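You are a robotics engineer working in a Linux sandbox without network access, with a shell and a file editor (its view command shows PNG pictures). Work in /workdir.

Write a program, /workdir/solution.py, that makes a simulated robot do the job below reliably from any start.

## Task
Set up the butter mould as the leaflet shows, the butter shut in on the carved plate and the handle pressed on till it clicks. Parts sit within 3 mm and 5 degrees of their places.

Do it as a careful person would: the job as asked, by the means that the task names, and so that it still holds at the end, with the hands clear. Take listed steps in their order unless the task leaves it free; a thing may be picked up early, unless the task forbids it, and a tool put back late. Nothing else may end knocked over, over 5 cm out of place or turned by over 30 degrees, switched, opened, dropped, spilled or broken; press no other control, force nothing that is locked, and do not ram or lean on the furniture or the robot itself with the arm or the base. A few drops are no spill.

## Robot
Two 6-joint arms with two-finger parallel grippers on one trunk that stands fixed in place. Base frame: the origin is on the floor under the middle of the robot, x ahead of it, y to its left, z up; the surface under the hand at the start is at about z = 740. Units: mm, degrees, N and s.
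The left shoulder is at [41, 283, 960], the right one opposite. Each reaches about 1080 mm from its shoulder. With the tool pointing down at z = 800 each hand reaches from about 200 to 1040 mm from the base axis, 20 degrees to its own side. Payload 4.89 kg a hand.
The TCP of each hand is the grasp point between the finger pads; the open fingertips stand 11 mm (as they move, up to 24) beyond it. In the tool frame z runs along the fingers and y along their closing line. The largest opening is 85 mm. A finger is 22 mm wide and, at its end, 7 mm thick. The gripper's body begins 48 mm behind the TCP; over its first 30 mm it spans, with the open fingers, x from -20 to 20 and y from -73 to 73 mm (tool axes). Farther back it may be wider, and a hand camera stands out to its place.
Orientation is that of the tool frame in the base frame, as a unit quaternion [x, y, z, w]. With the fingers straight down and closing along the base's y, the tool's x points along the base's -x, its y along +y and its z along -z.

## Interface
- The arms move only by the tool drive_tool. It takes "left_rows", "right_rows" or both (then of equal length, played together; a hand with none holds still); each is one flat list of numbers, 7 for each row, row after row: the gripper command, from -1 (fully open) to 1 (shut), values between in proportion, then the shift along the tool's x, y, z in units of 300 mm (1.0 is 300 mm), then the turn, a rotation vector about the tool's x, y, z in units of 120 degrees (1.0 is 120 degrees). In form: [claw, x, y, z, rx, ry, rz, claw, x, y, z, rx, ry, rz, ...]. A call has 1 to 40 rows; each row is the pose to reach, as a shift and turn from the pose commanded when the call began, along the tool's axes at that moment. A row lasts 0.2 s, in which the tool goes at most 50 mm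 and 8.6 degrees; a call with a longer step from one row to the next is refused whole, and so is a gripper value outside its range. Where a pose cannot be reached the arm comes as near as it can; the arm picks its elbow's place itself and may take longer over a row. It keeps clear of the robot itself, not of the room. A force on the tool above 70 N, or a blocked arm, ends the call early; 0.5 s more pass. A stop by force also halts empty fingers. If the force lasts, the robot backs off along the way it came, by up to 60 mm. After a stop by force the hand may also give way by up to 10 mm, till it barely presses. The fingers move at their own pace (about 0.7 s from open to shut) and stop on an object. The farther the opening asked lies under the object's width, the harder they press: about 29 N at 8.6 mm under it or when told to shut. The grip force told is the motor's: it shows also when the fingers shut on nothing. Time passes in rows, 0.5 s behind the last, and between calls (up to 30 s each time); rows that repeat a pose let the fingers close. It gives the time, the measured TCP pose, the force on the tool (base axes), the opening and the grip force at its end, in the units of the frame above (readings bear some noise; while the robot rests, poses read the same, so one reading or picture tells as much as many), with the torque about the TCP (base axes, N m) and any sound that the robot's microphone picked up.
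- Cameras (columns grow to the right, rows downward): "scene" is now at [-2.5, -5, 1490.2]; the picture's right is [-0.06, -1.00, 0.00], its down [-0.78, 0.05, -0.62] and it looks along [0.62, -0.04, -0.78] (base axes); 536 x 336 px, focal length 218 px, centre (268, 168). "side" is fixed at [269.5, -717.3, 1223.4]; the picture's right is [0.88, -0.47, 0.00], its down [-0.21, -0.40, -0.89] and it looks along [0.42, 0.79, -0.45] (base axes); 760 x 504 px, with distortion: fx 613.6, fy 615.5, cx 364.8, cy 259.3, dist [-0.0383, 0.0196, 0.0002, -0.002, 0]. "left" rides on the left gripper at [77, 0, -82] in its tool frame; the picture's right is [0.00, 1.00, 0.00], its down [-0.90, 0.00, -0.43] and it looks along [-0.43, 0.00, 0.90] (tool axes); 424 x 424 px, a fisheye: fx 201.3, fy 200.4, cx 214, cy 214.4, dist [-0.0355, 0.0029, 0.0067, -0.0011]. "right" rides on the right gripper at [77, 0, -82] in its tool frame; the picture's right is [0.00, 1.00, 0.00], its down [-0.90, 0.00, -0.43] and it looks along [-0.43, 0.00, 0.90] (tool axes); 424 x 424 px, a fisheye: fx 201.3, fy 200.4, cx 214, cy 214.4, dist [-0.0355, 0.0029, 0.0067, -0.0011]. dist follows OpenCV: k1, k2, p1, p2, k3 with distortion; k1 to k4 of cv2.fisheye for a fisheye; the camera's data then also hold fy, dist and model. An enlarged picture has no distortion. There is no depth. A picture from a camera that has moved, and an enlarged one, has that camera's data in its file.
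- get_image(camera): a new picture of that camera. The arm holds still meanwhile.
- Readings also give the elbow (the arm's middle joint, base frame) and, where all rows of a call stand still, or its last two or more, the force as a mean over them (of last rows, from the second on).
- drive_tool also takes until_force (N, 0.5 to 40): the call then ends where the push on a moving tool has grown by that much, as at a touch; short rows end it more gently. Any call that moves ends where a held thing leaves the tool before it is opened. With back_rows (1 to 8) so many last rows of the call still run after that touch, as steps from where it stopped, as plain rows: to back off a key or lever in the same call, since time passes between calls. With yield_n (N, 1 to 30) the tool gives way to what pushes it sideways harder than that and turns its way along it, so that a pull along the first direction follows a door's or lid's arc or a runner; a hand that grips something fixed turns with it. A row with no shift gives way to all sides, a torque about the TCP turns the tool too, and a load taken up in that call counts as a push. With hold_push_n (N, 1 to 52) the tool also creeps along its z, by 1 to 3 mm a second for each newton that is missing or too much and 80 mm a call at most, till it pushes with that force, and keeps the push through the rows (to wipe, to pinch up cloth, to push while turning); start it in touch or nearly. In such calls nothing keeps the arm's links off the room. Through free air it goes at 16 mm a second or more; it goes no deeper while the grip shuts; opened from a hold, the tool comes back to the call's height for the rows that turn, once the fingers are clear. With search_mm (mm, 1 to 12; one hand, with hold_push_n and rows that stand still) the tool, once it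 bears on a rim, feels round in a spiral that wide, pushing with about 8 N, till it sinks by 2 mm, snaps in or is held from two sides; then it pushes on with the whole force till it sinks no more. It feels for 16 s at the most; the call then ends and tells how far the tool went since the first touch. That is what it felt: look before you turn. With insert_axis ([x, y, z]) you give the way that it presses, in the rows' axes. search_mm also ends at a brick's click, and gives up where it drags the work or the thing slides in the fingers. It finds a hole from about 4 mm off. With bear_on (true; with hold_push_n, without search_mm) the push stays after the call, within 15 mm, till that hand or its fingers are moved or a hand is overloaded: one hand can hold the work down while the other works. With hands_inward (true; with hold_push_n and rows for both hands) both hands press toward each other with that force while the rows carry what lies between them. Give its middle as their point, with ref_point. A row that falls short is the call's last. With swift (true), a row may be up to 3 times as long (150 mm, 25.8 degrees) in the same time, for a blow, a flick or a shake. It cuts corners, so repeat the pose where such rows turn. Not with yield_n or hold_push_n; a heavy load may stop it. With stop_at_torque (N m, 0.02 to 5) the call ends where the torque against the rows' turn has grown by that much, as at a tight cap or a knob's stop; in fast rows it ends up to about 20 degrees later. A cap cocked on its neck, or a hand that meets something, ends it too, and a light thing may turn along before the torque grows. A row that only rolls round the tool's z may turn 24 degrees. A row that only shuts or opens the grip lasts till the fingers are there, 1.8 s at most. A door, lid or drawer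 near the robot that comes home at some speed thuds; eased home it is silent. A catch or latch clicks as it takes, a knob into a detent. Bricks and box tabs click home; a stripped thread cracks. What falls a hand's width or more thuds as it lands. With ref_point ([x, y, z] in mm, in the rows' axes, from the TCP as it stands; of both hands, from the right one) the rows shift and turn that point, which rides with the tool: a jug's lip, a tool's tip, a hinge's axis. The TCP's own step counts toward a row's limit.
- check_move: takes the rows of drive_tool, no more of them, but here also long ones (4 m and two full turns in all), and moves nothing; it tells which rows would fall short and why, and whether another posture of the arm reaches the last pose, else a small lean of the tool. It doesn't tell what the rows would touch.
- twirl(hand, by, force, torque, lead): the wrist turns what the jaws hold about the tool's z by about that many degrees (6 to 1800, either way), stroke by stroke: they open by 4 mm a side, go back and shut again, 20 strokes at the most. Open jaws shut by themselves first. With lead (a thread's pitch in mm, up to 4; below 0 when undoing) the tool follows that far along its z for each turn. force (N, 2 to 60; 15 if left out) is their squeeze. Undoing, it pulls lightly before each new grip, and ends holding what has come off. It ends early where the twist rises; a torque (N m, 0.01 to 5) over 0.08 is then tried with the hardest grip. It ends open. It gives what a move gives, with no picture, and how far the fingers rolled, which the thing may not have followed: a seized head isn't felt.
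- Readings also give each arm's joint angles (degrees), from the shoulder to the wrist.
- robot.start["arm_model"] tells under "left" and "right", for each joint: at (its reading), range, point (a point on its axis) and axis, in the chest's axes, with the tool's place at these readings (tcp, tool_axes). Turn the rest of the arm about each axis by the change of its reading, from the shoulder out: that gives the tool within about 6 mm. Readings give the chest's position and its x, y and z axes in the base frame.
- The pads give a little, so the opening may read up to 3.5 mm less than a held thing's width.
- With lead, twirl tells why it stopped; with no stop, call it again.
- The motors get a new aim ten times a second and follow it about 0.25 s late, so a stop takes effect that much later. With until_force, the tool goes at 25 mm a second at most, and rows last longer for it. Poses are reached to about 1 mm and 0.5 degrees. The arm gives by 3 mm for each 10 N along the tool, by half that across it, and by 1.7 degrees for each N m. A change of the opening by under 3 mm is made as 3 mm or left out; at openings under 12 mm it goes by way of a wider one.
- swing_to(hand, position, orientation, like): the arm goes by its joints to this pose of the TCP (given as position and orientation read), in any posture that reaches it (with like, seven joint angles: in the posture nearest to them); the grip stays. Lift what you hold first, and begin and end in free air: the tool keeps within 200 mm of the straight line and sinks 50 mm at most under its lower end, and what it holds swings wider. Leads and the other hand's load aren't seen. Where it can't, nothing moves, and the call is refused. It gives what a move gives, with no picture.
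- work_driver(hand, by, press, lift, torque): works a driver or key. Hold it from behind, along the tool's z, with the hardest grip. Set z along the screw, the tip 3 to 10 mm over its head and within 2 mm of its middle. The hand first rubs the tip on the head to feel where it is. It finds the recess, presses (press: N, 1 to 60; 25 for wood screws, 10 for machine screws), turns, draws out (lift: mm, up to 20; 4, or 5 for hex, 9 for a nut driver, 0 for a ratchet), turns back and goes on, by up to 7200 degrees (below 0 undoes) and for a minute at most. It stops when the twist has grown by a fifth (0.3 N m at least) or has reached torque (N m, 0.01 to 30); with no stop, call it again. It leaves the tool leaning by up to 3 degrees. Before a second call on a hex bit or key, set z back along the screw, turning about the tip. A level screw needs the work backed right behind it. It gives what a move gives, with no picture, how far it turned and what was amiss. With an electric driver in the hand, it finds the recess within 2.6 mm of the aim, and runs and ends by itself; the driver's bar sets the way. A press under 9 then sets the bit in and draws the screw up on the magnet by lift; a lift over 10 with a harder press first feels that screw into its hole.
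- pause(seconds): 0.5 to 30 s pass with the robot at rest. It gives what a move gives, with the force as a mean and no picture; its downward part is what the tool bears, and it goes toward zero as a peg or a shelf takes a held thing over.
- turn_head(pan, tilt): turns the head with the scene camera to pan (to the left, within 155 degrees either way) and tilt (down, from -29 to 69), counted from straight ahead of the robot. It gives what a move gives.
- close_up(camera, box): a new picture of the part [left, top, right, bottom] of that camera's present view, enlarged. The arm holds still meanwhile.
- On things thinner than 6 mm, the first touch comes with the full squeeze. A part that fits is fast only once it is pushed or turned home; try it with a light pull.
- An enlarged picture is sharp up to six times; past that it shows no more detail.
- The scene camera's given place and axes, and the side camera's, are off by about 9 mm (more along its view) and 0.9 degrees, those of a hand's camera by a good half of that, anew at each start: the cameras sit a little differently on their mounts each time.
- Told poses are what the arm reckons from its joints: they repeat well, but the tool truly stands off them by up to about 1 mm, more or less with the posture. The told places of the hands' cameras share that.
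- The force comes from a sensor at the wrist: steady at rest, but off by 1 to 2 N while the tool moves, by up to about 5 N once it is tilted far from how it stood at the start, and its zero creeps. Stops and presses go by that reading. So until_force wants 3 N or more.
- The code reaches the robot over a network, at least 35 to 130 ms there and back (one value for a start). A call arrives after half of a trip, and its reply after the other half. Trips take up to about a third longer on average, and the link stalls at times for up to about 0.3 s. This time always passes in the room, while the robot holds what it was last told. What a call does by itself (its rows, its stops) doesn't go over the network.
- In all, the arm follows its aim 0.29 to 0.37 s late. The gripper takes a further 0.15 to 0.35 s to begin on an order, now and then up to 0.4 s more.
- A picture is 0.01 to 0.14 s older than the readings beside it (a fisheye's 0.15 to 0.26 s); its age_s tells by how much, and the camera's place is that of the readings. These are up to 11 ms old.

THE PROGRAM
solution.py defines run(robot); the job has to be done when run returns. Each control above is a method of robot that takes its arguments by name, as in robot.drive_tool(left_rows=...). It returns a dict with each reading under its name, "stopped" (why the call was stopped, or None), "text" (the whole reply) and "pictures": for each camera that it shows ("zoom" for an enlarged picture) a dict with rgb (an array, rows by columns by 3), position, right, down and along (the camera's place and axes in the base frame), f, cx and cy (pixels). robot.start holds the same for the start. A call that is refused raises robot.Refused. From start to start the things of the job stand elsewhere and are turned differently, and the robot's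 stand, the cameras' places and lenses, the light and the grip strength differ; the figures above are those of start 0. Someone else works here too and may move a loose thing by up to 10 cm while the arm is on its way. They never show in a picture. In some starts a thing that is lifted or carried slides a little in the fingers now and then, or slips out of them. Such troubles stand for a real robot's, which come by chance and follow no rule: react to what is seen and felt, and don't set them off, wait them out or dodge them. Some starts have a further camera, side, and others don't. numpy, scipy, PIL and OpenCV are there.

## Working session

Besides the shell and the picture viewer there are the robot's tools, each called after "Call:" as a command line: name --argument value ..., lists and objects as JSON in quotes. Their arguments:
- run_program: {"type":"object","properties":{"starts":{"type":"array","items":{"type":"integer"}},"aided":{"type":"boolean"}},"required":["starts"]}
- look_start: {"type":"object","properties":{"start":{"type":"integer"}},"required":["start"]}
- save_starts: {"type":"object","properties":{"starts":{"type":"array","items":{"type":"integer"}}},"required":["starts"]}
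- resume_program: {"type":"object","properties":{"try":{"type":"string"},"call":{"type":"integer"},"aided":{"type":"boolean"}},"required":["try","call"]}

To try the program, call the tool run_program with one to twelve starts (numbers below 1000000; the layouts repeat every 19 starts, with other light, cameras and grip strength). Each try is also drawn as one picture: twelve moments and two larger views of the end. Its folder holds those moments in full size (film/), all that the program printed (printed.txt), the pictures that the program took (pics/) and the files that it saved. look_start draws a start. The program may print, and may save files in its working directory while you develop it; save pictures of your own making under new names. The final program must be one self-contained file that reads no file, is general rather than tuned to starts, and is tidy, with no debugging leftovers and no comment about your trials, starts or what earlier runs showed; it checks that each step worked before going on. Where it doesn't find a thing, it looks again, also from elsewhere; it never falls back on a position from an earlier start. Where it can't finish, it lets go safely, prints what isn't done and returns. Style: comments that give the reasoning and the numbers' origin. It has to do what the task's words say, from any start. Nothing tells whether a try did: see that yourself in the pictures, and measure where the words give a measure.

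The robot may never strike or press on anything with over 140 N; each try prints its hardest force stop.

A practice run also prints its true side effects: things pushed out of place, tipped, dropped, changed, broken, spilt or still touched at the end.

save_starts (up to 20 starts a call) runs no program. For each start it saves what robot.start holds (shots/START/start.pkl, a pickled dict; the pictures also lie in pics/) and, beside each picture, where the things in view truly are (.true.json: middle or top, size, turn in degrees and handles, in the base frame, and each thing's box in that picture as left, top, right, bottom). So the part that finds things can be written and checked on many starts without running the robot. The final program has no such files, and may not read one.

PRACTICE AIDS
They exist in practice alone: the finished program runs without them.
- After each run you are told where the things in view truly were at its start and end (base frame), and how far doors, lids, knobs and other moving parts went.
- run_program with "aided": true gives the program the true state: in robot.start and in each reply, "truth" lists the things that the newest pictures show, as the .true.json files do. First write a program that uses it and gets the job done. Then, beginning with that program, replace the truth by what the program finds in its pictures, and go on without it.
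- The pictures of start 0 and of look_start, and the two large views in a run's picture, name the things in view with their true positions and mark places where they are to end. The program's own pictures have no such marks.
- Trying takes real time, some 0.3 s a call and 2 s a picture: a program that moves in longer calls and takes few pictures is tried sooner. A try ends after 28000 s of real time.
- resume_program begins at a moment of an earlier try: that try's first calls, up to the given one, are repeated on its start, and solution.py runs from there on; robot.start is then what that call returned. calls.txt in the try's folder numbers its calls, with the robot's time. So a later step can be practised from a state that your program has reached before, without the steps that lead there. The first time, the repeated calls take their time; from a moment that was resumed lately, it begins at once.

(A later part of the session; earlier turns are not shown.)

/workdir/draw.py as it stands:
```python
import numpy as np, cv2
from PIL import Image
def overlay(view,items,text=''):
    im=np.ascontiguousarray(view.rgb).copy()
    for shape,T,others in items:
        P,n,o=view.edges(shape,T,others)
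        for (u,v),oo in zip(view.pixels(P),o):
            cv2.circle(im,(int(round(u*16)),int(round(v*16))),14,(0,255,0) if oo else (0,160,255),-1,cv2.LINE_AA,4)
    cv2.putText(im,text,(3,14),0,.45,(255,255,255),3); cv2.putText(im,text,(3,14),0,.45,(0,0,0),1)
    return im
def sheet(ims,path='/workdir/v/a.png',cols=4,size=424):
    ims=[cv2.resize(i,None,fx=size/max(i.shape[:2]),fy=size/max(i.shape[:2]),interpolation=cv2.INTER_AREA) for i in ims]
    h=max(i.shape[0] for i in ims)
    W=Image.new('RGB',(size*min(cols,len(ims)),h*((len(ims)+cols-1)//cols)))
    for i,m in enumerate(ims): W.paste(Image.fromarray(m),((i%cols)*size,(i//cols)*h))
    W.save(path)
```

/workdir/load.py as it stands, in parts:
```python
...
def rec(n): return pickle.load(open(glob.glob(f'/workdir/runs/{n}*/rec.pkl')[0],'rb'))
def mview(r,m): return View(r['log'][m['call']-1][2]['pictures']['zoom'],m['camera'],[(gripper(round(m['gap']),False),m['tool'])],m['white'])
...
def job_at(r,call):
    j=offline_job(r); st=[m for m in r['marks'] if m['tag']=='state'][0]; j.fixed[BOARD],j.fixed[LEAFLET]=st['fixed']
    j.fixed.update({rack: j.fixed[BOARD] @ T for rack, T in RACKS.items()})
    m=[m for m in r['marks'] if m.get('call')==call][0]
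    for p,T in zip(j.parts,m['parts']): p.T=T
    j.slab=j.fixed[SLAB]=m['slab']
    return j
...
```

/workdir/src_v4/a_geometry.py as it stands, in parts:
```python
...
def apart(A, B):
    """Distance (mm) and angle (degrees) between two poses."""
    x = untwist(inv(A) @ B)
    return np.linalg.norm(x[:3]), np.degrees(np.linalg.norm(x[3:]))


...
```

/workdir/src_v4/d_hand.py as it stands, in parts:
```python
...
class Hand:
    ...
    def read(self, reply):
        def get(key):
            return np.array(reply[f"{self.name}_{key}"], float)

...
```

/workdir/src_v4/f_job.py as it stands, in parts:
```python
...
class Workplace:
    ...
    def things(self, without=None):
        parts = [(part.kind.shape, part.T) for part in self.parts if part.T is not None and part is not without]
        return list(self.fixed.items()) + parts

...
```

```bash
cd /workdir && ls runs | tail -20 && cat runs/029*23*/log.txt | cut -c1-220 | head -150
```

```text
025_start1
025_start2
025_start6
026_start10
026_start12
026_start15
026_start3
026_start7
027_start1
027_start24
027_start27
027_start33
027_start37
027_start6
029_start22
029_start23
029_start24
029_start28
029_start32
029_start33
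 11    21 calibrate left True [-1.5 -3.4 -3.4 0.1 0.7 0.0] slab [733.9 99.9 779.9 -0.0 0.0 0.3] white [170. 174. 179.] cpu 0
 18    38 calibrate right True [3.4 -2.0 5.6 0.4 -0.1 -0.7] slab [734.9 100.3 778.2 -0.0 0.0 -0.1] white [194. 189. 186.] cpu 1
 35    70 take_stock board [49.6 -0.4 -38.1 0.0 0.0 0.0] leaflet [285.0 -86.8 -38.0 0.0 0.0 2.9] carved plate[754.0 -49.7 761.7 0.6 -0.6 11.5] butter[608.7 -107.3 762.7 -23.8 0.7 105.4] presser[857.3 21.9 771.3 -0.3 0.6 
 39    95 inspect carved plate True [751.8 -49.2 761.9 -0.2 0.5 12.0] {'sup': 0.81, 'col': 0.99, 'rgb': '0.33 0.39 -0.42 -0.32 -0.70 -0.41'} cpu 0
 40    95 plan left seat=True up=[0. 0. 1.] roll=0 w=46 open=70 lean=1 yaw=12 held=[0.0 0.0 23.6 180.0 0.0 180.0] cpu 2
 46   108 sight_load held [-0.3 0.3 24.1 180.0 -0.1 179.9] [752.9 -48.4 792.3 0.2 0.7 12.3] {'sup': 1.0} F -0.3 sq 26.7 cpu 0
 46   108 pick_up gap 46.4 26.7 N cpu 0
 48   112 sight_load held [-0.4 0.4 24.1 -179.8 -0.6 179.8] seat[0.3 0.1 29.6 0.6 0.4 0.1] {'sup': 1.0} F 0.0 sq 26.5 cpu 0
 49   112 sight_slab [-0.2 0.1 -0.6 -0.0 -0.0 0.1] {'sup': 1.0} cpu 0
 51   114 sight_load held [-0.5 0.2 20.0 -179.5 5.5 179.8] seat[-0.1 -0.2 18.1 0.3 -5.8 0.1] {'sup': 1.0} F -0.5 sq 26.3 cpu 0
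 52   114 sight_slab [-0.1 0.4 -0.7 -0.0 -0.0 0.1] {'sup': 0.97} cpu 0
 55   119 sight_load held [-0.2 0.3 23.7 -179.4 -0.3 179.6] seat[-0.9 -0.0 3.9 0.1 5.9 -0.2] {'sup': 1.0} F 1.1 sq 26.7 cpu 0
 56   119 sight_slab [-0.1 0.4 -0.5 -0.0 0.0 0.1] {'sup': 0.9} cpu 0
 58   121 sight_load held [-0.4 0.3 20.1 -179.2 5.9 179.7] seat[0.3 0.0 17.8 0.3 -5.9 -0.2] {'sup': 1.0} F -1.1 sq 26.8 cpu 0
 59   121 sight_slab [-0.1 0.3 -0.6 -0.0 -0.0 0.1] {'sup': 0.96} cpu 0
 62   126 sight_load held [-0.4 0.4 23.6 -179.2 0.2 179.6] seat[-0.6 -0.0 3.8 0.2 5.7 0.2] {'sup': 1.0} F 0.4 sq 26.6 cpu 0
 63   126 sight_slab [-0.1 0.4 -0.5 -0.0 0.0 0.1] {'sup': 0.9} cpu 0
 65   128 sight_load held [-0.3 0.4 23.6 -179.1 0.2 179.5] seat[-0.1 0.6 14.3 0.1 0.5 0.3] {'sup': 1.0} F -0.3 sq 27.0 cpu 0
 66   128 sight_slab [-0.0 0.4 -0.5 -0.0 -0.0 0.1] {'sup': 0.95} cpu 0
 69   132 sight_load held [-0.5 0.4 23.1 -179.1 3.0 179.4] seat[0.2 -0.8 4.2 0.3 -2.8 -0.1] {'sup': 0.96} F -0.2 sq 26.7 cpu 0
 70   132 sight_slab [-0.2 0.3 -0.5 -0.0 0.0 0.1] {'sup': 0.96} cpu 0
 72   134 sight_load held [-0.6 0.4 23.2 -179.0 2.8 179.4] seat[0.2 -0.0 14.6 0.3 -0.1 -0.1] {'sup': 1.0} F -0.2 sq 26.7 cpu 0
 73   134 sight_slab [-0.2 0.2 -0.6 -0.0 0.0 0.0] {'sup': 0.92} cpu 0
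 76   138 sight_load held [-0.2 0.4 22.6 -178.9 -1.0 179.4] seat[-1.4 0.3 5.8 0.2 4.2 -0.1] {'sup': 1.0} F -0.7 sq 26.9 cpu 0
 77   138 sight_slab [-0.2 0.2 -0.6 -0.0 0.0 0.1] {'sup': 0.94} cpu 0
 79   141 sight_load held [-0.5 0.4 19.3 -178.7 4.6 179.5] seat[0.3 -0.4 17.6 0.2 -5.2 -0.1] {'sup': 1.0} F -0.8 sq 26.7 cpu 0
 80   141 sight_slab [-0.2 0.2 -0.6 -0.0 -0.0 0.1] {'sup': 0.97} cpu 0
 83   145 sight_load held [-0.2 0.4 22.5 -178.7 -1.0 179.4] seat[-2.2 -1.1 5.4 0.2 5.7 0.2] {'sup': 1.0} F -0.1 sq 27.0 cpu 0
 84   145 sight_slab [0.0 0.2 -0.5 -0.0 0.0 0.1] {'sup': 0.9} cpu 0
 86   147 sight_load held [-0.2 0.4 22.5 -178.7 -1.0 179.4] seat[-0.7 -0.6 14.5 0.1 0.4 -0.3] {'sup': 1.0} F -0.2 sq 27.2 cpu 0
 87   147 sight_slab [-0.0 0.0 -0.6 -0.0 -0.0 0.0] {'sup': 0.97} cpu 0
 90   151 sight_load held [-0.3 0.4 22.2 -178.7 0.8 179.4] seat[1.0 0.4 5.1 -0.1 -2.0 0.4] {'sup': 1.0} F -0.6 sq 26.8 cpu 0
 91   151 sight_slab [-0.0 0.2 -0.9 -0.0 0.0 0.1] {'sup': 0.97} cpu 0
 91   151 insert TROUBLE the carved plate did not go into its seat {'sup': 0.97}
 94   158 sight_load held [-0.9 0.5 23.1 -178.7 1.9 179.5] [533.4 259.1 771.5 0.2 -0.8 -0.0] {'sup': 1.0} F -0.3 sq 27.0 cpu 0
 97   164 set_down  cpu 0
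 97   164 recover  cpu 0
101   170 inspect carved plate True [530.8 258.4 749.2 -0.7 0.4 -0.1] {'sup': 0.82, 'col': 0.99, 'rgb': '0.35 0.42 -0.44 -0.35 -0.79 -0.54'} cpu 0
102   170 plan left seat=True up=[0. 0. 1.] roll=0 w=46 open=70 lean=1 yaw=-0 held=[0.0 0.0 23.6 180.0 0.0 180.0] cpu 1
108   182 sight_load held [-0.3 0.2 24.3 179.8 0.1 179.6] [532.0 258.8 779.2 -0.7 0.3 0.4] {'sup': 1.0} F -0.8 sq 26.9 cpu 0
108   182 pick_up gap 46.4 26.9 N cpu 0
110   187 sight_load held [0.1 0.3 23.8 179.8 -0.6 179.4] seat[-0.9 0.4 30.2 0.1 1.0 -0.1] {'sup': 1.0} F 0.2 sq 26.6 cpu 0
111   187 sight_slab [-0.4 0.3 -0.5 -0.0 0.0 0.1] {'sup': 1.0} cpu 0
113   190 sight_load held [0.3 0.3 23.4 179.9 -1.0 179.4] seat[-0.6 -0.0 14.1 0.3 0.6 -0.0] {'sup': 1.0} F -0.4 sq 26.6 cpu 0
114   190 sight_slab [-0.1 0.1 -0.7 -0.0 -0.0 0.1] {'sup': 0.95} cpu 0
117   194 sight_load held [0.5 0.3 23.4 179.9 -1.8 179.3] seat[-0.2 -0.1 0.5 0.1 1.1 -0.0] {'sup': 1.0} F 5.3 sq 27.1 cpu 0
118   194 sight_slab [-0.1 0.5 -0.6 -0.0 -0.0 0.1] {'sup': 0.94} cpu 0
120   198 insert  cpu 1
124   206 search carved plate[732.8 100.3 778.9 -1.3 1.2 89.8] [716.6 102.0 825.8 -80.0 -41.9 123.7] cpu 5
124   206 sight_slab [0.2 0.3 -0.9 -0.0 0.0 0.0] {'sup': 0.65} cpu 0
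124   206 inspect carved plate True seat[0.2 1.3 -1.1 -1.3 1.2 -0.5] {'sup': 0.65} cpu 6
128   219 search long side[754.0 299.6 786.6 -0.4 0.4 90.6] cpu 9
128   219 inspect long side True [754.0 299.6 786.6 -0.4 0.4 90.6] {'sup': 0.77, 'col': 0.97, 'rgb': '0.20 0.34 -0.51 -0.33 -1.01 -0.22'} cpu 9
129   219 plan left seat=True up=[0. 0. 1.] roll=0 w=10 open=34 lean=1 yaw=-89 held=[-0.0 -0.0 35.9 180.0 0.0 0.0] cpu 1
135   241 sight_load held [-0.4 0.2 36.4 179.9 -0.3 -0.4] [755.0 299.8 816.5 -0.4 0.2 90.5] {'sup': 0.93} F -0.5 sq 26.7 cpu 0
135   241 pick_up gap 10.1 26.7 N cpu 0
137   245 sight_load held [-0.9 0.1 36.9 -180.0 -0.6 -0.4] seat[-0.4 -0.3 33.3 -0.1 0.2 0.1] {'sup': 0.86} F -0.8 sq 26.6 cpu 0
138   245 sight_slab [0.7 -0.0 -0.4 -0.0 -0.0 0.0] {'sup': 1.0} cpu 0
140   247 sight_load held [-0.7 -0.0 36.6 -179.8 -0.4 -0.4] seat[0.5 0.3 18.2 0.3 -0.5 0.2] {'sup': 0.87} F -1.4 sq 26.9 cpu 0
141   247 sight_slab [0.7 0.2 -0.5 -0.0 -0.0 0.0] {'sup': 1.0} cpu 0
144   254 sight_load held [-0.6 -0.1 36.7 -179.7 -0.5 -0.5] seat[0.1 -0.2 -1.0 0.0 0.4 -0.1] {'sup': 0.89} F 4.3 sq 26.5 cpu 0
145   254 sight_slab [0.7 0.1 -0.7 -0.0 -0.0 0.0] {'sup': 1.0} cpu 0
147   258 insert  cpu 1
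151   265 search long side[762.9 100.6 800.0 -0.3 -0.3 90.8] cpu 8
151   265 sight_slab [-0.0 -0.0 -0.4 -0.0 0.0 0.0] {'sup': 0.69} cpu 0
151   265 inspect long side True seat[0.6 -0.0 -1.5 -0.3 -0.3 0.4] {'sup': 0.69} cpu 8
155   280 inspect long side True [694.1 299.5 786.7 0.0 0.2 90.6] {'sup': 0.8, 'col': 1.0, 'rgb': '0.21 0.26 -0.41 -0.34 -0.40 -0.25'} cpu 0
156   280 plan left seat=True up=[0. 0. 1.] roll=0 w=10 open=34 lean=0 yaw=-89 held=[-0.0 -0.0 35.9 180.0 0.0 0.0] cpu 0
162   293 sight_load held [-0.1 0.2 36.3 -179.8 -0.1 -0.4] [695.3 299.5 816.9 0.5 0.3 90.9] {'sup': 0.87} F -1.1 sq 26.8 cpu 0
162   293 pick_up gap 10.1 26.8 N cpu 1
164   297 sight_load held [-0.5 0.3 36.7 -179.9 -0.6 -0.4] seat[-0.2 0.1 33.0 -0.4 0.1 -0.0] {'sup': 0.84} F -0.9 sq 27.0 cpu 0
165   297 sight_slab [0.6 0.2 -0.1 -0.0 0.0 -0.0] {'sup': 0.64} cpu 0
167   299 sight_load held [-0.2 0.2 36.3 -179.9 -0.3 -0.5] seat[0.1 -0.0 18.2 -0.4 -0.2 0.1] {'sup': 0.86} F -1.0 sq 26.9 cpu 0
168   299 sight_slab [0.7 0.4 -0.0 -0.0 -0.0 -0.0] {'sup': 0.89} cpu 0
171   306 sight_load held [-0.1 0.2 36.2 -179.9 -0.3 -0.4] seat[-0.1 -0.2 -0.9 -0.3 0.2 0.1] {'sup': 0.84} F 2.3 sq 26.8 cpu 0
172   306 sight_slab [0.9 0.1 -0.0 -0.0 -0.0 -0.0] {'sup': 0.9} cpu 0
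174   309 insert  cpu 1
178   316 search long side[704.7 100.4 800.0 0.2 0.0 90.5] [682.9 101.1 874.4 -41.7 -45.9 122.8] cpu 10
178   316 sight_slab [-0.1 0.3 -0.3 -0.0 0.0 0.0] {'sup': 0.73} cpu 0
178   316 inspect long side True seat[0.4 0.1 -1.6 0.2 0.0 0.2] {'sup': 0.73} cpu 10
182   334 search short end[819.0 299.7 780.9 -0.6 0.3 91.2] cpu 7
182   334 inspect short end True [819.0 299.7 780.9 -0.6 0.3 91.2] {'sup': 0.69, 'col': 1.0, 'rgb': '0.37 0.44 -0.56 -0.37 -0.90 -0.56'} cpu 7
183   334 plan left seat=True up=[0. 0. 1.] roll=0 w=10 open=34 lean=1 yaw=-89 held=[-0.0 0.0 29.9 180.0 0.0 0.0] cpu 1
189   353 sight_load held [-0.1 -0.0 30.6 -179.7 -0.5 -0.5] [820.2 300.3 810.5 0.2 0.3 91.0] {'sup': 0.97} F -0.7 sq 27.5 cpu 0
189   353 pick_up gap 10.1 27.5 N cpu 0
191   358 sight_load held [-0.7 0.2 31.2 -179.7 -0.2 -0.4] seat[-0.4 1.0 77.2 -0.3 -0.3 179.7] {'sup': 0.94} F -0.4 sq 27.2 cpu 0
192   358 sight_slab [-0.7 0.8 -0.3 -0.0 0.0 0.0] {'sup': 1.0} cpu 0
194   361 sight_load held [-0.8 0.2 31.2 -179.8 -0.3 -0.4] seat[0.3 -0.7 62.3 0.1 -0.2 -179.8] {'sup': 0.95} F -0.8 sq 26.7 cpu 0
195   361 sight_slab [-0.6 0.6 -0.3 -0.0 0.0 0.1] {'sup': 0.99} cpu 0
198   368 sight_load held [-0.6 0.3 30.9 -179.9 -0.3 -0.5] seat[0.3 -0.1 -0.7 -0.0 -0.3 -179.7] {'sup': 1.0} F 3.0 sq 26.9 cpu 0
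199   368 sight_slab [-0.2 0.8 -0.5 -0.0 -0.0 0.0] {'sup': 0.99} cpu 0
201   372 insert  cpu 1
205   378 search short end[732.8 49.4 806.3 -0.4 -0.2 -179.5] cpu 6
205   378 sight_slab [-0.0 0.6 -0.2 0.0 0.0 0.0] {'sup': 0.67} cpu 0
205   378 inspect short end True seat[-1.3 -0.0 -1.4 -0.4 -0.2 -179.9] {'sup': 0.67} cpu 6
209   391 inspect short end True [878.8 300.0 780.7 -0.1 0.4 90.7] {'sup': 0.88, 'col': 0.99, 'rgb': '0.37 0.47 -0.56 -0.34 -0.84 -0.56'} cpu 0
210   391 plan left seat=True up=[0. 0. 1.] roll=0 w=10 open=34 lean=0 yaw=-89 held=[-0.0 0.0 29.9 180.0 0.0 0.0] cpu 0
216   404 sight_load held [-1.0 0.1 31.2 -179.9 -1.2 -0.3] [879.3 298.8 809.5 -0.1 1.5 90.4] {'sup': 0.87} F -1.0 sq 26.8 cpu 0
216   404 pick_up gap 10.1 26.8 N cpu 0
218   409 sight_load held [0.1 0.3 30.5 180.0 -0.6 -0.5] seat[-0.8 -0.0 78.8 -0.2 -0.8 -179.7] {'sup': 0.98} F -0.3 sq 26.9 cpu 0
219   409 sight_slab [-0.1 0.5 0.3 -0.0 0.0 0.0] {'sup': 1.0} cpu 0
221   411 sight_load held [0.2 0.3 30.5 -180.0 -0.5 -0.5] seat[-0.4 -0.2 62.5 0.2 -0.3 179.8] {'sup': 0.98} F -1.2 sq 26.5 cpu 0
222   411 sight_slab [-0.0 0.5 -0.1 -0.0 0.0 0.0] {'sup': 1.0} cpu 0
225   418 sight_load held [0.2 0.2 29.6 -179.9 0.2 -0.5] seat[0.4 -0.5 -1.0 -0.0 -0.7 -179.9] {'sup': 1.0} F -0.1 sq 27.0 cpu 0
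226   418 sight_slab [0.4 0.4 -0.3 0.0 -0.0 0.0] {'sup': 1.0} cpu 0
228   422 insert  cpu 1
232   428 sight_slab [0.2 -0.1 -0.4 -0.0 0.0 0.0] {'sup': 0.72} cpu 0
232   428 inspect short end True seat[-0.7 0.1 -0.9 -0.2 0.1 -179.8] {'sup': 0.72} cpu 0
236   436 sight_slab [-0.1 0.2 -0.1 -0.0 0.0 -0.0] {'sup': 0.74} cpu 0
236   436 astray ['seat[0.2 1.3 -1.1 -1.3 1.2 -0.5]', 'seat[0.2 0.9 -1.7 -0.0 -0.2 0.5]', 'seat[-0.2 0.7 -1.6 0.2 0.0 0.5]', 'seat[-0.4 0.1 -0.7 -0.0 0.1 179.9]', 'seat[-1.6 -0.1 -1.6 -0.4 -0.5 -179.7]'] cpu 0
241   446 inspect butter True [608.4 -106.7 763.5 -23.2 1.0 105.0] {'sup': 0.99, 'col': 0.99, 'rgb': '0.06 0.08 -0.48 -0.38 0.08 0.18'} cpu 0
242   446 plan right seat=True up=[0. 0. 1.] roll=0 w=45 open=69 lean=23 yaw=-75 held=[0.0 0.0 21.7 180.0 0.0 0.0] cpu 1
244   452 pick_up TROUBLE the butter is no longer where it was {'sup': 0.17, 'col': 0.36, 'rgb': '0.13 0.21 -0.38 -0.22 -1.18 -0.18'}
246   455 recover  cpu 0
250   462 search butter cpu 7
250   462 inspect butter False None {'sup': 0.24, 'col': 0.69, 'rgb': '0.08 0.18 -0.50 -0.31 -0.42 0.11'} cpu 8
256   482 search butter[585.6 -32.8 756.5 1.1 0.2 -79.6] cpu 3
263   500 inspect butter True [585.4 -32.4 757.2 0.5 0.2 -79.7] {'sup': 1.0, 'col': 0.97, 'rgb': '0.07 0.09 -0.49 -0.38 0.06 0.17'} cpu 0
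264   500 plan right seat=True up=[0. 0. 1.] roll=0 w=45 open=69 lean=0 yaw=-80 held=[-0.0 0.0 21.7 180.0 0.0 180.0] cpu 0
272   515 sight_load held [-0.1 0.1 22.7 179.9 0.8 -180.0] [585.5 -32.9 786.3 0.1 -0.4 -79.8] {'sup': 1.0} F -1.3 sq 3.2 cpu 0
272   515 pick_up gap 43.7 3.2 N cpu 0
274   520 sight_load held [-0.0 0.0 22.7 179.9 0.8 -179.9] seat[0.5 -0.4 66.9 -0.3 -0.2 179.8] {'sup': 1.0} F -0.8 sq 3.1 cpu 0
275   520 sight_slab [0.4 -0.4 -0.2 -0.0 -0.0 0.0] {'sup': 1.0} cpu 0
277   522 sight_load held [-0.1 0.0 22.8 179.9 0.9 -179.9] seat[0.0 0.3 52.5 0.1 0.3 -179.8] {'sup': 1.0} F -0.8 sq 2.6 cpu 0
278   522 sight_slab [0.2 -0.0 0.1 0.0 -0.0 0.0] {'sup': 1.0} cpu 0
281   526 sight_load held [-0.0 0.0 22.8 179.9 1.0 -179.9] seat[-0.2 -0.1 29.3 0.2 0.1 179.7] {'sup': 0.98} F -0.9 sq 2.9 cpu 0
282   526 sight_slab [0.4 -0.4 -0.0 -0.0 -0.0 0.0] {'sup': 1.0} cpu 0
284   530 insert  cpu 1
289   541 search butter[744.5 101.6 812.8 151.4 -3.5 91.6] cpu 5
289   541 sight_slab [0.2 0.3 -0.2 0.0 -0.0 -0.0] {'sup': 0.66} cpu 0
289   541 inspect butter True seat[1.3 -10.4 6.1 151.4 -3.5 1.3] {'sup': 0.66} cpu 5
289   541 plan TROUBLE there is no way to take the butter {'sup': 0.66}
291   558 recover  cpu 0
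295   565 search butter[740.2 98.5 816.6 161.5 0.9 89.0] cpu 5
295   565 sight_slab [0.1 0.2 0.1 -0.0 0.0 -0.0] {'sup': 0.76} cpu 0
295   565 inspect butter True seat[-1.5 -6.2 9.6 161.5 0.9 -1.3] {'sup': 0.76} cpu 5
295   565 plan TROUBLE there is no way to take the butter {'sup': 0.76}
297   583 recover  cpu 0
301   590 search butter[736.3 100.9 805.9 0.4 -8.2 90.4] cpu 5
301   590 sight_slab [-0.2 0.2 0.2 0.0 0.0 -0.0] {'sup': 0.69} cpu 0
301   590 inspect butter True seat[0.9 -2.6 -1.1 0.4 -8.2 0.0] {'sup': 0.69} cpu 5
301   590 plan TROUBLE there is no way to take the butter {'sup': 0.69}
303   609 recover  cpu 0
307   616 sight_slab [0.2 0.2 -0.4 0.0 -0.0 0.0] {'sup': 0.67} cpu 0
307   616 inspect butter True seat[1.2 -2.2 -0.7 0.2 -4.8 0.2] {'sup': 0.67} cpu 0
311   624 search presser[856.0 22.8 770.9 -0.3 0.3 90.2] cpu 7
311   624 inspect presser True [856.0 22.8 770.9 -0.3 0.3 90.2] {'sup': 0.73, 'col': 0.99, 'rgb': '0.16 0.21 -0.34 -0.28 -0.39 -0.15'} cpu 7
312   624 plan left seat=True up=[0. 0. 1.] roll=0 w=46 open=70 lean=0 yaw=-90 held=[9.0 0.0 11.6 180.0 0.0 0.0] cpu 2
318   646 sight_load held [9.1 0.4 11.9 -179.6 -0.1 -0.3] [857.1 23.0 801.5 -0.3 0.3 90.4] {'sup': 0.99} F -1.5 sq 26.7 cpu 0
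318   646 pick_up gap 46.4 26.7 N cpu 0
```

```bash
cd /workdir && cat > t21.py <<'EOF'
exec(open('load.py').read())
r=rec(sys.argv[1]); ims=[]
ms=[m for m in r['marks'] if 'call' in m]
for i,m in enumerate(ms):
    if m.get('call') in map(int,sys.argv[2:]):
        j=job_at(r,m['call']); v=mview(r,m)
        load=min((p for p in j.parts if p.T is not None),key=lambda p:apart(p.T,m['tool']@m['held'])[0])
        after=ms[i+1]['held']
        ims.append(v.rgb.copy())
        ims.append(overlay(v,[(load.kind.shape,m['tool']@after,j.things(load))],str(m['call'])))
sheet(ims,cols=4,size=480)
EOF
python3 t21.py 029_start23 48 51 55 58
```

```text
(no output)
```

View /workdir/v/a.png

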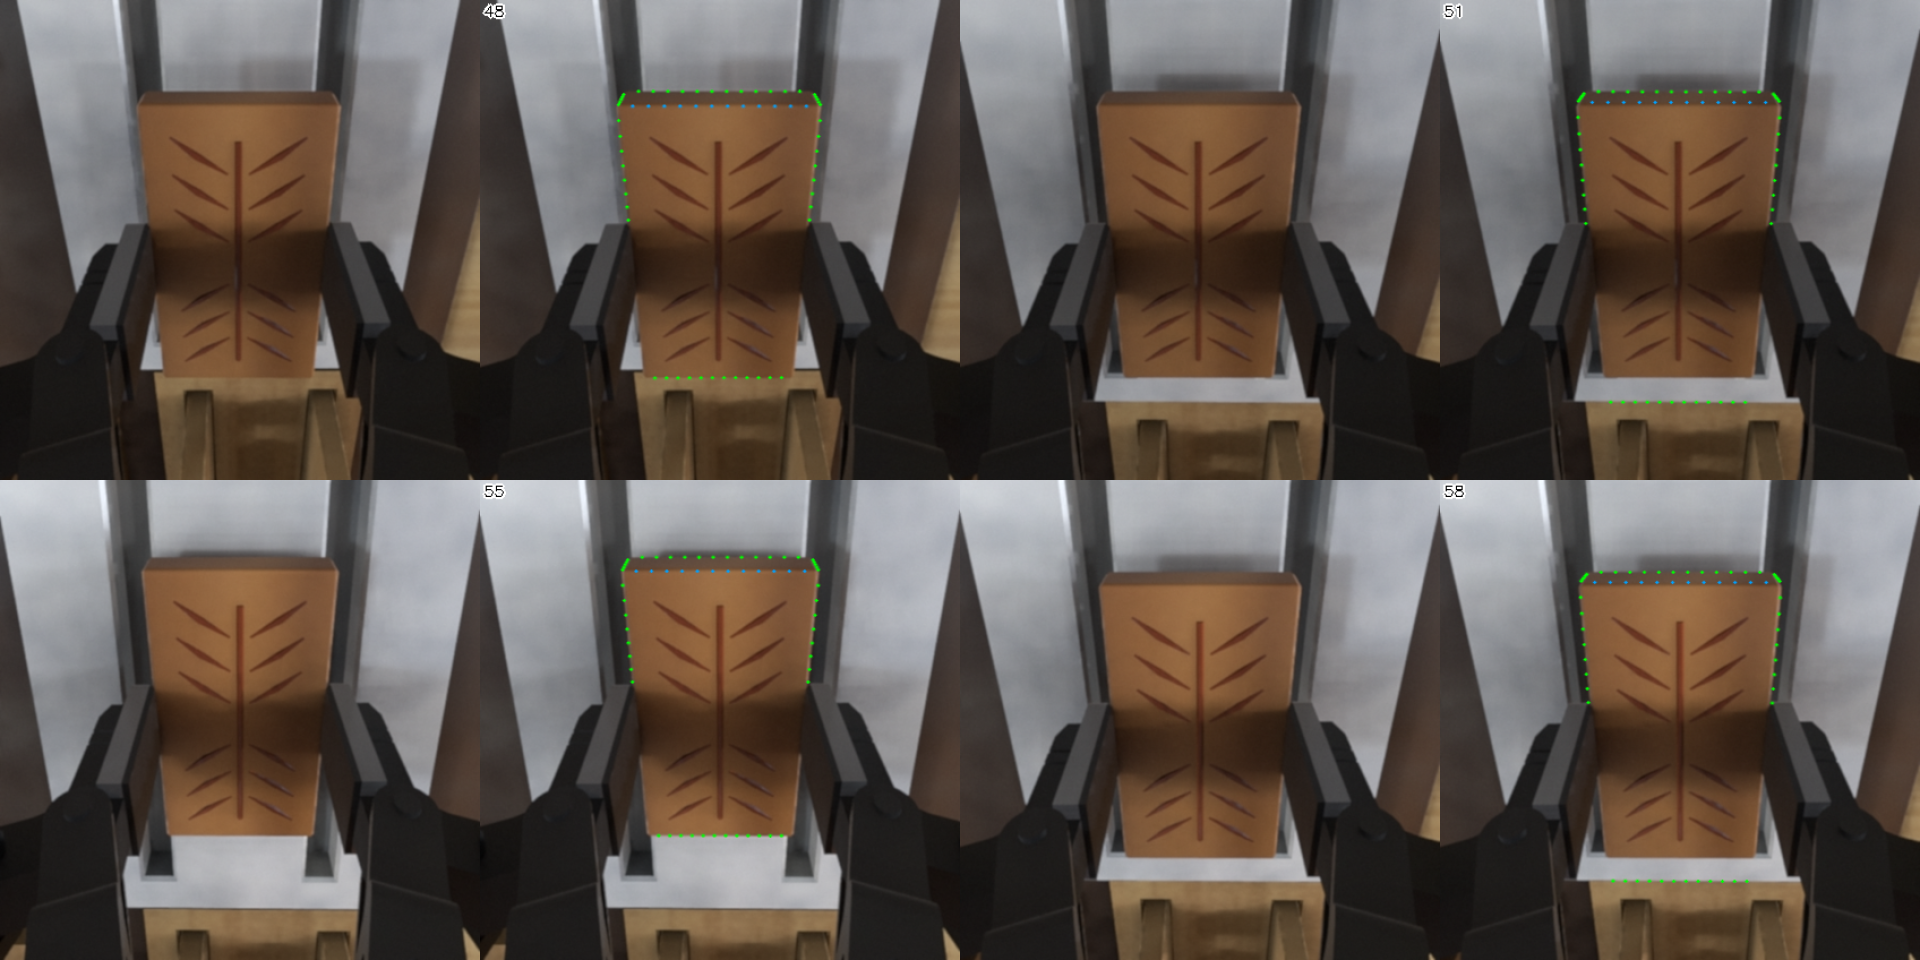

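```bash
cd /workdir && cat > t22.py <<'EOF'
exec(open('load.py').read())
r=rec(sys.argv[1]); ims=[]; k=int(sys.argv[2])
for c in map(int,sys.argv[3:]):
    ms=[m for m in r['marks'] if m.get('call')==c]
    if not ms: continue
    j=job_at(r,c); v=mview(r,ms[0]); p=j.parts[k]
    ims+=[v.rgb.copy(),overlay(v,[(p.kind.shape,j.slab@p.seat,j.things(p))],str(c))]
sheet(ims,cols=4,size=480)
EOF
python3 t22.py 029_start23 5 286 287 288 289 292 293 294 295; cat runs/029*23*/log.txt | cut -c1-220 | tail -32; ls runs/029_start23
```

```text
307   616 inspect butter True seat[1.2 -2.2 -0.7 0.2 -4.8 0.2] {'sup': 0.67} cpu 0
311   624 search presser[856.0 22.8 770.9 -0.3 0.3 90.2] cpu 7
311   624 inspect presser True [856.0 22.8 770.9 -0.3 0.3 90.2] {'sup': 0.73, 'col': 0.99, 'rgb': '0.16 0.21 -0.34 -0.28 -0.39 -0.15'} cpu 7
312   624 plan left seat=True up=[0. 0. 1.] roll=0 w=46 open=70 lean=0 yaw=-90 held=[9.0 0.0 11.6 180.0 0.0 0.0] cpu 2
318   646 sight_load held [9.1 0.4 11.9 -179.6 -0.1 -0.3] [857.1 23.0 801.5 -0.3 0.3 90.4] {'sup': 0.99} F -1.5 sq 26.7 cpu 0
318   646 pick_up gap 46.4 26.7 N cpu 0
320   649 sight_load held [9.0 0.4 11.9 -179.4 -0.0 -0.4] seat[-0.5 0.1 34.5 0.1 -0.3 0.1] {'sup': 0.9} F -0.8 sq 26.8 cpu 0
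321   649 sight_slab [0.4 -0.2 -0.5 -0.0 0.0 0.0] {'sup': 1.0} cpu 0
323   652 sight_load held [9.3 0.4 11.3 -179.5 0.5 -0.4] seat[0.1 0.1 18.7 0.1 -0.9 0.1] {'sup': 0.92} F -0.7 sq 26.4 cpu 0
324   652 sight_slab [0.5 -0.2 -0.7 -0.0 0.0 0.0] {'sup': 1.0} cpu 0
327   656 sight_load held [8.6 0.4 12.4 -179.4 -0.2 -0.5] seat[-0.5 -0.3 3.7 -0.1 0.6 0.2] {'sup': 0.96} F -0.7 sq 26.4 cpu 0
328   656 sight_slab [0.7 0.1 -0.4 -0.0 0.0 0.0] {'sup': 1.0} cpu 0
330   659 insert  cpu 1
334   666 sight_slab [-0.3 0.2 -0.4 -0.0 0.0 0.0] {'sup': 0.76} cpu 0
334   666 inspect presser True seat[-0.4 0.1 -1.6 0.2 0.6 0.6] {'sup': 0.76} cpu 0
338   674 inspect handle True [947.8 205.4 761.1 0.0 0.9 131.7] {'sup': 0.99, 'col': 0.95, 'rgb': '0.33 0.44 -0.49 -0.25 -0.94 -0.59'} cpu 0
339   674 plan left seat=True up=[0. 0. 1.] roll=0 w=38 open=62 lean=7 yaw=-3 held=[0.0 0.0 16.5 180.0 6.0 0.0] cpu 3
345   687 sight_load held [0.4 0.3 14.2 179.8 5.3 0.0] [947.2 206.4 793.7 0.2 1.4 176.8] {'sup': 0.91} F -1.5 sq 27.0 cpu 0
345   687 pick_up gap 37.4 27.0 N cpu 1
347   691 sight_load held [0.4 0.4 14.1 179.9 5.0 0.0] seat[0.0 0.4 38.1 0.0 0.3 180.0] {'sup': 0.95} F -0.9 sq 27.3 cpu 0
348   691 sight_slab [-0.2 0.3 -0.3 0.0 0.0 0.0] {'sup': 0.99} cpu 0
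350   694 sight_load held [0.5 0.4 14.1 179.9 5.0 0.0] seat[-0.1 -0.6 22.1 0.1 -0.1 179.9] {'sup': 0.9} F -0.6 sq 26.6 cpu 0
351   694 sight_slab [-0.3 0.4 -0.4 -0.0 0.0 0.0] {'sup': 1.0} cpu 0
354   698 sight_load held [0.5 0.4 14.1 179.8 5.7 0.0] seat[0.2 -0.7 2.0 -0.5 -0.9 179.9] {'sup': 0.94} F 0.9 sq 27.0 cpu 0
355   698 sight_slab [0.0 0.4 -0.4 -0.0 0.0 0.1] {'sup': 1.0} cpu 0
357   702 insert  cpu 2
361   708 sight_slab [1.0 0.1 -0.4 -0.0 0.0 -0.1] {'sup': 0.69} cpu 0
361   708 inspect handle True seat[-0.9 -0.5 0.3 0.0 0.7 118.9] {'sup': 0.69} cpu 0
   [365] heard: snap
366   718 press True cpu 0
370   725 sight_slab [-0.1 0.1 0.0 -0.0 0.0 0.0] {'sup': 0.73} cpu 0
370   725 astray ['seat[0.2 1.3 -1.1 -1.3 1.2 -0.5]', 'seat[0.4 -0.0 -1.5 0.3 0.1 0.1]', 'seat[0.1 0.5 -1.2 1.0 0.4 0.7]', 'seat[0.5 0.3 -1.2 -0.1 0.2 -180.0]', 'seat[-0.4 0.9 -2.2 -0.1 -0.5 -179.8]', 'seat[1.2 -2.2 -0.7
calls.txt
film
film.png
log.txt
pics
printed.txt
rec.pkl
solution.py
```

View /workdir/v/a.png

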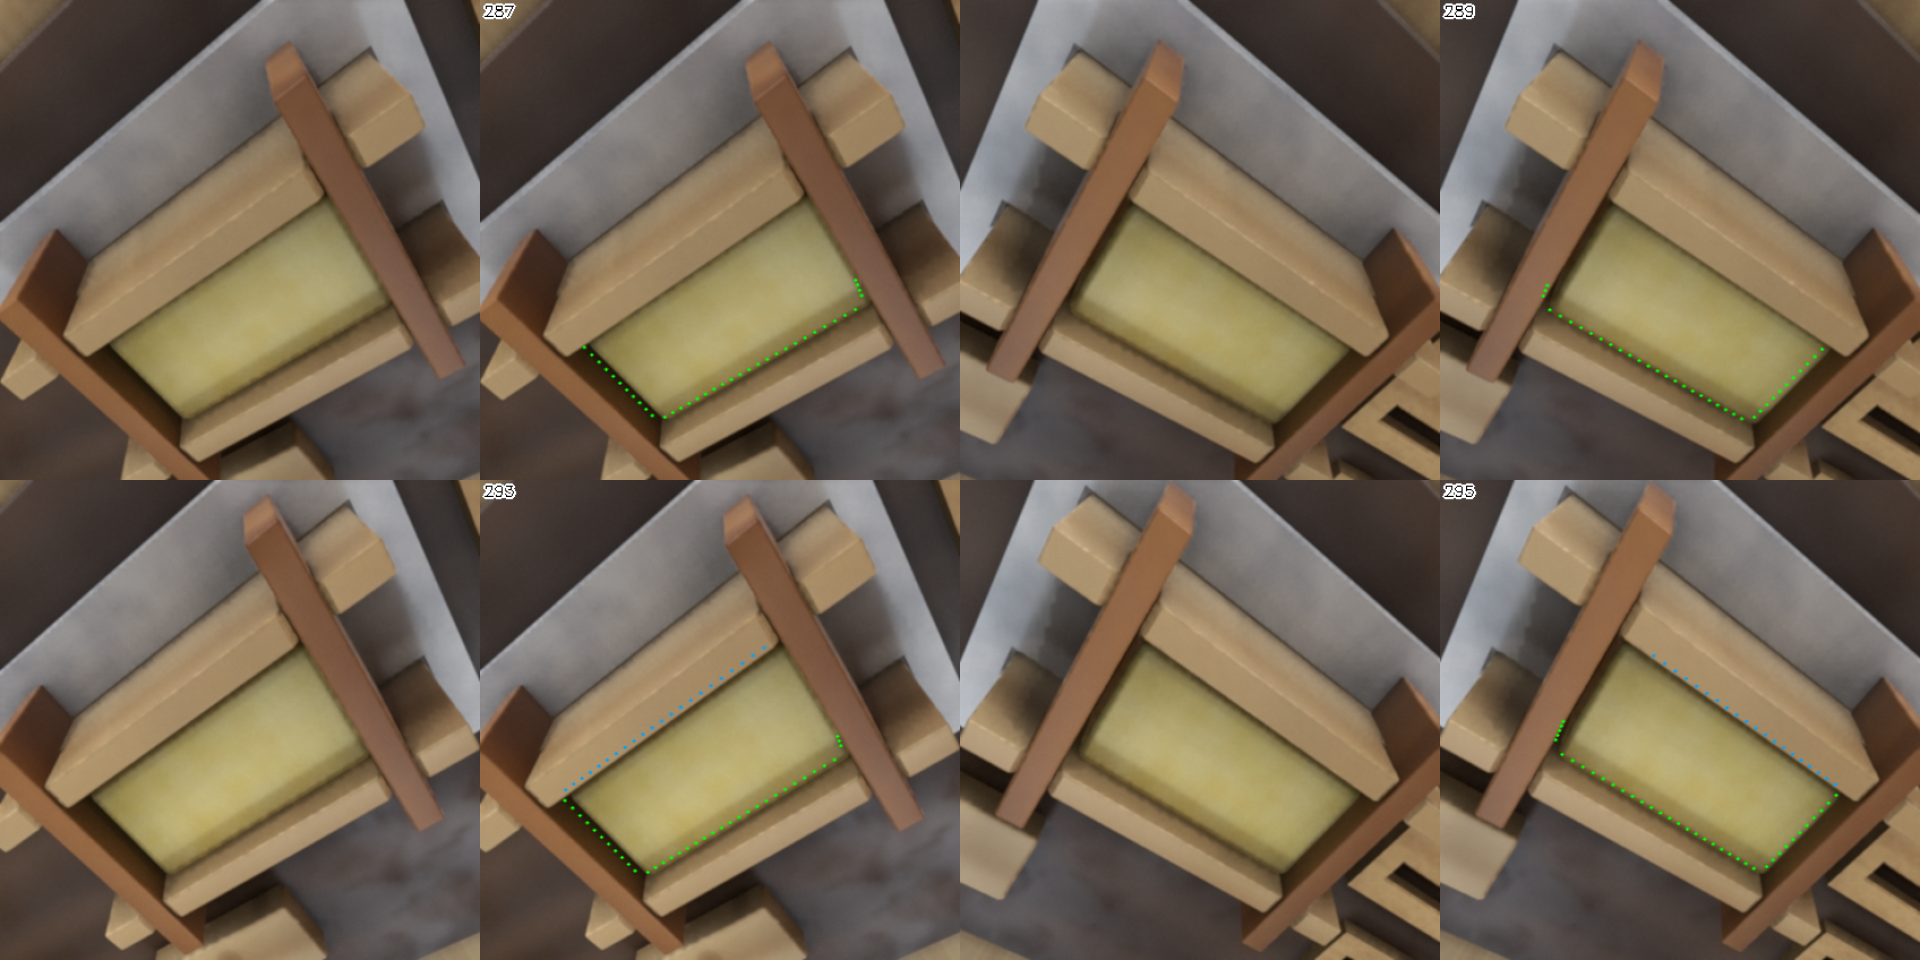

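```bash
cd /workdir && ls runs/029_start22/film; grep -h "inspect butter True seat" runs/02[79]*/log.txt | cut -c1-120; tail -5 runs/029_start22/printed.txt; python3 -c "
from PIL import Image
im=Image.open('runs/029_start22/film.png'); print(im.size)"
```

```text
00_0s.png
01_29s.png
02_49s.png
03_92s.png
04_113s.png
05_141s.png
06_169s.png
07_215s.png
08_260s.png
09_329s.png
10_387s.png
11_454s.png
206   358 inspect butter True seat[0.7 -1.3 -0.4 0.4 2.9 -1.3] {'sup': 0.99} cpu 0
289   541 inspect butter True seat[1.3 -10.4 6.1 151.4 -3.5 1.3] {'sup': 0.66} cpu 5
295   565 inspect butter True seat[-1.5 -6.2 9.6 161.5 0.9 -1.3] {'sup': 0.76} cpu 5
301   590 inspect butter True seat[0.9 -2.6 -1.1 0.4 -8.2 0.0] {'sup': 0.69} cpu 5
307   616 inspect butter True seat[1.2 -2.2 -0.7 0.2 -4.8 0.2] {'sup': 0.67} cpu 0
260   507 inspect butter True seat[0.0 -1.2 -1.0 -177.8 -1.7 -0.1] {'sup': 0.99} cpu 0
203   361 inspect butter True seat[-1.1 -1.8 -0.8 -1.4 -0.7 179.7] {'sup': 1.0} cpu 0
205   367 inspect butter True seat[-0.3 -1.7 -0.5 0.7 -0.0 0.4] {'sup': 1.0} cpu 0
205   371 inspect butter True seat[0.3 -1.9 -1.1 0.2 0.8 -0.9] {'sup': 1.0} cpu 0
The mould is set up and the handle has clicked.
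(1280, 1000)
```

View /workdir/runs/029_start22/film.png

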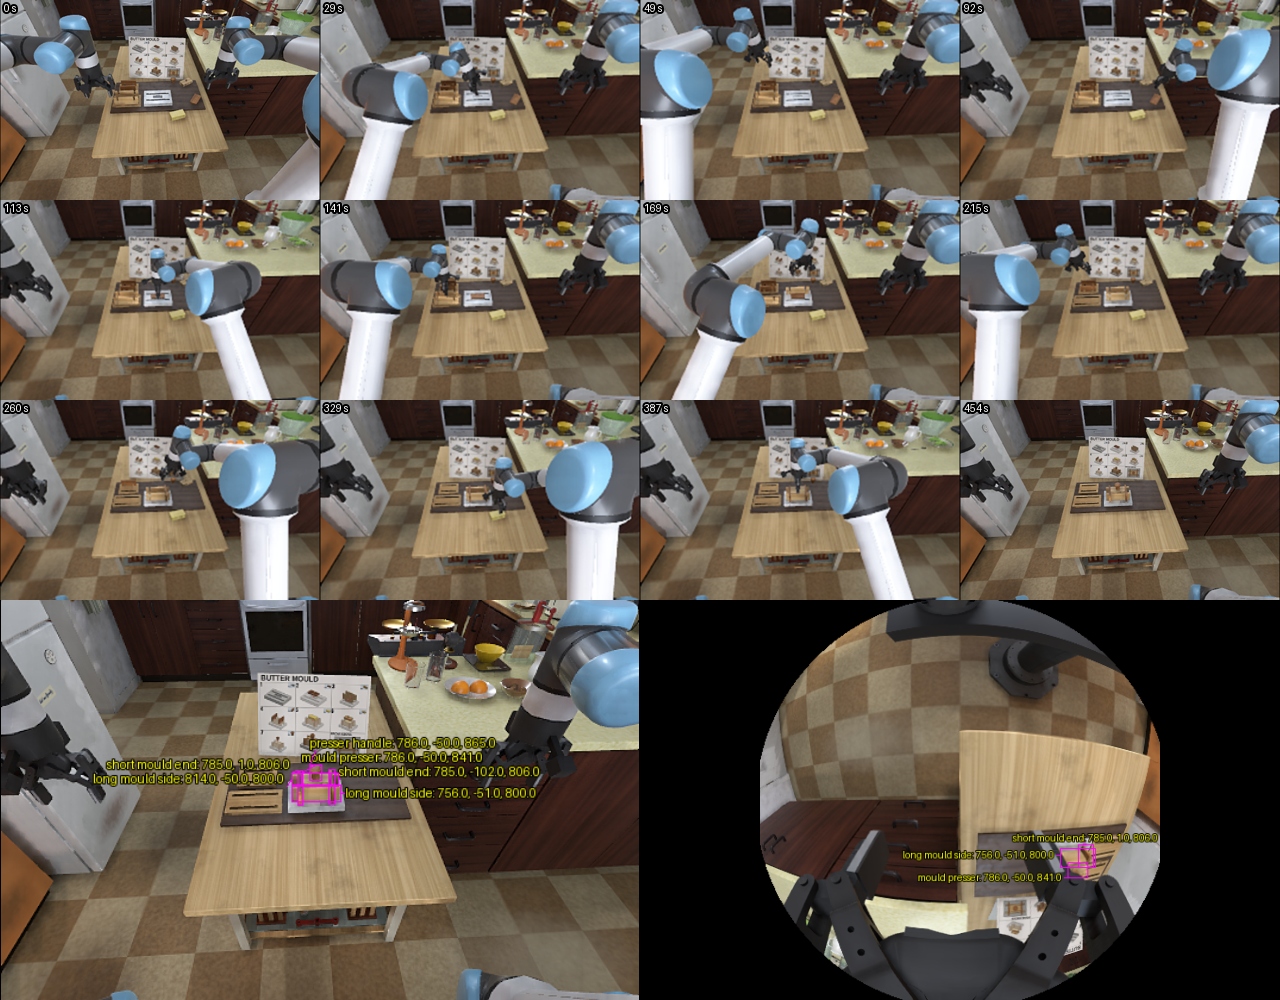

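```bash
cd /workdir && cat harness.py; python3 - <<'EOF'
import json,glob
j=json.load(open(glob.glob('/workdir/shots/5/pics/*scene*.true.json')[0]))
j=j if isinstance(j,list) else j.get('things',j)
for t in j[:14]: print(t)
EOF
```

```text
"""dev only: records every call"""
import pickle, time, traceback, numpy as np
class Rec:
    def __init__(s,robot):
        s.r=robot; s.start=robot.start; s.Refused=robot.Refused; s.log=[]; s.marks=[]; s.truth={}; s.clock=0
        s.note(robot.start)
    def note(s,r):
        for t in r.get('truth') or []: s.truth.setdefault(t['name'],[]).append(t)
    def __getattr__(s,name):
        f=getattr(s.r,name)
        def call(**kw):
            r=f(**kw); s.log.append((name,kw,r)); s.note(r); s.clock=r.get('clock',s.clock)
            if name in('drive_tool','pause'):
                extra=[l for l in r['text'].split('\n') if not l.startswith(('left','right','clock','chest','head'))]
                extra=[l.split('; the commanded')[0] for l in extra if 'changed by as much as was asked' not in l]
                if extra: print('   [%d] %s'%(len(s.log),' | '.join(extra)[:200]),file=open('log.txt','a'))
            return r
        return call
    def save(s):
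        pickle.dump(dict(start=s.start,log=s.log,marks=s.marks),open('rec.pkl','wb'))
{'name': 'carved plate', 'centre': [658.0, -115.0, 761.0], 'size': [90.0, 46.0, 18.0], 'yaw': 96.0, 'tilt': 0, 'foot_top_z': [752.0, 770.0], 'box': [322, 184, 349, 196]}
{'name': 'long mould side', 'centre': [695.0, 300.0, 786.0], 'size': [150.0, 10.0, 68.0], 'yaw': -90.0, 'tilt': 0, 'foot_top_z': [752.0, 820.0], 'box': [210, 155, 249, 172]}
{'name': 'short mould end', 'centre': [820.0, 300.0, 780.0], 'size': [104.0, 10.0, 56.0], 'yaw': -90.0, 'tilt': 0, 'foot_top_z': [752.0, 808.0], 'box': [226, 139, 250, 150]}
{'name': 'long mould side', 'centre': [755.0, 300.0, 786.0], 'size': [150.0, 10.0, 68.0], 'yaw': -90.0, 'tilt': 0, 'foot_top_z': [752.0, 820.0], 'box': [215, 145, 252, 162]}
{'name': 'short mould end', 'centre': [880.0, 300.0, 780.0], 'size': [104.0, 10.0, 56.0], 'yaw': -90.0, 'tilt': 0, 'foot_top_z': [752.0, 808.0], 'box': [230, 130, 254, 142]}
{'name': 'cold butter pat', 'centre': [948.0, -132.0, 764.0], 'size': [89.0, 45.0, 34.0], 'yaw': 89.0, 'tilt': 28, 'foot_top_z': [739.0, 790.0], 'box': [328, 136, 350, 147]}
{'name': 'mould presser', 'centre': [854.0, -35.0, 771.0], 'size': [90.0, 46.0, 38.0], 'yaw': -106.0, 'tilt': 0, 'foot_top_z': [752.0, 790.0], 'box': [304, 145, 328, 161]}
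{'name': 'presser handle', 'centre': [855.0, 131.0, 773.0], 'size': [38.0, 38.0, 42.0], 'yaw': -27.0, 'tilt': 0, 'foot_top_z': [752.0, 794.0], 'box': [274, 141, 283, 152]}
{'name': 'grooved marble slab', 'centre': [735.0, 100.0, 765.0], 'size': [180.0, 125.0, 26.0], 'yaw': -90.0, 'tilt': 0, 'foot_top_z': [752.0, 778.0], 'box': [256, 152, 305, 184]}
```

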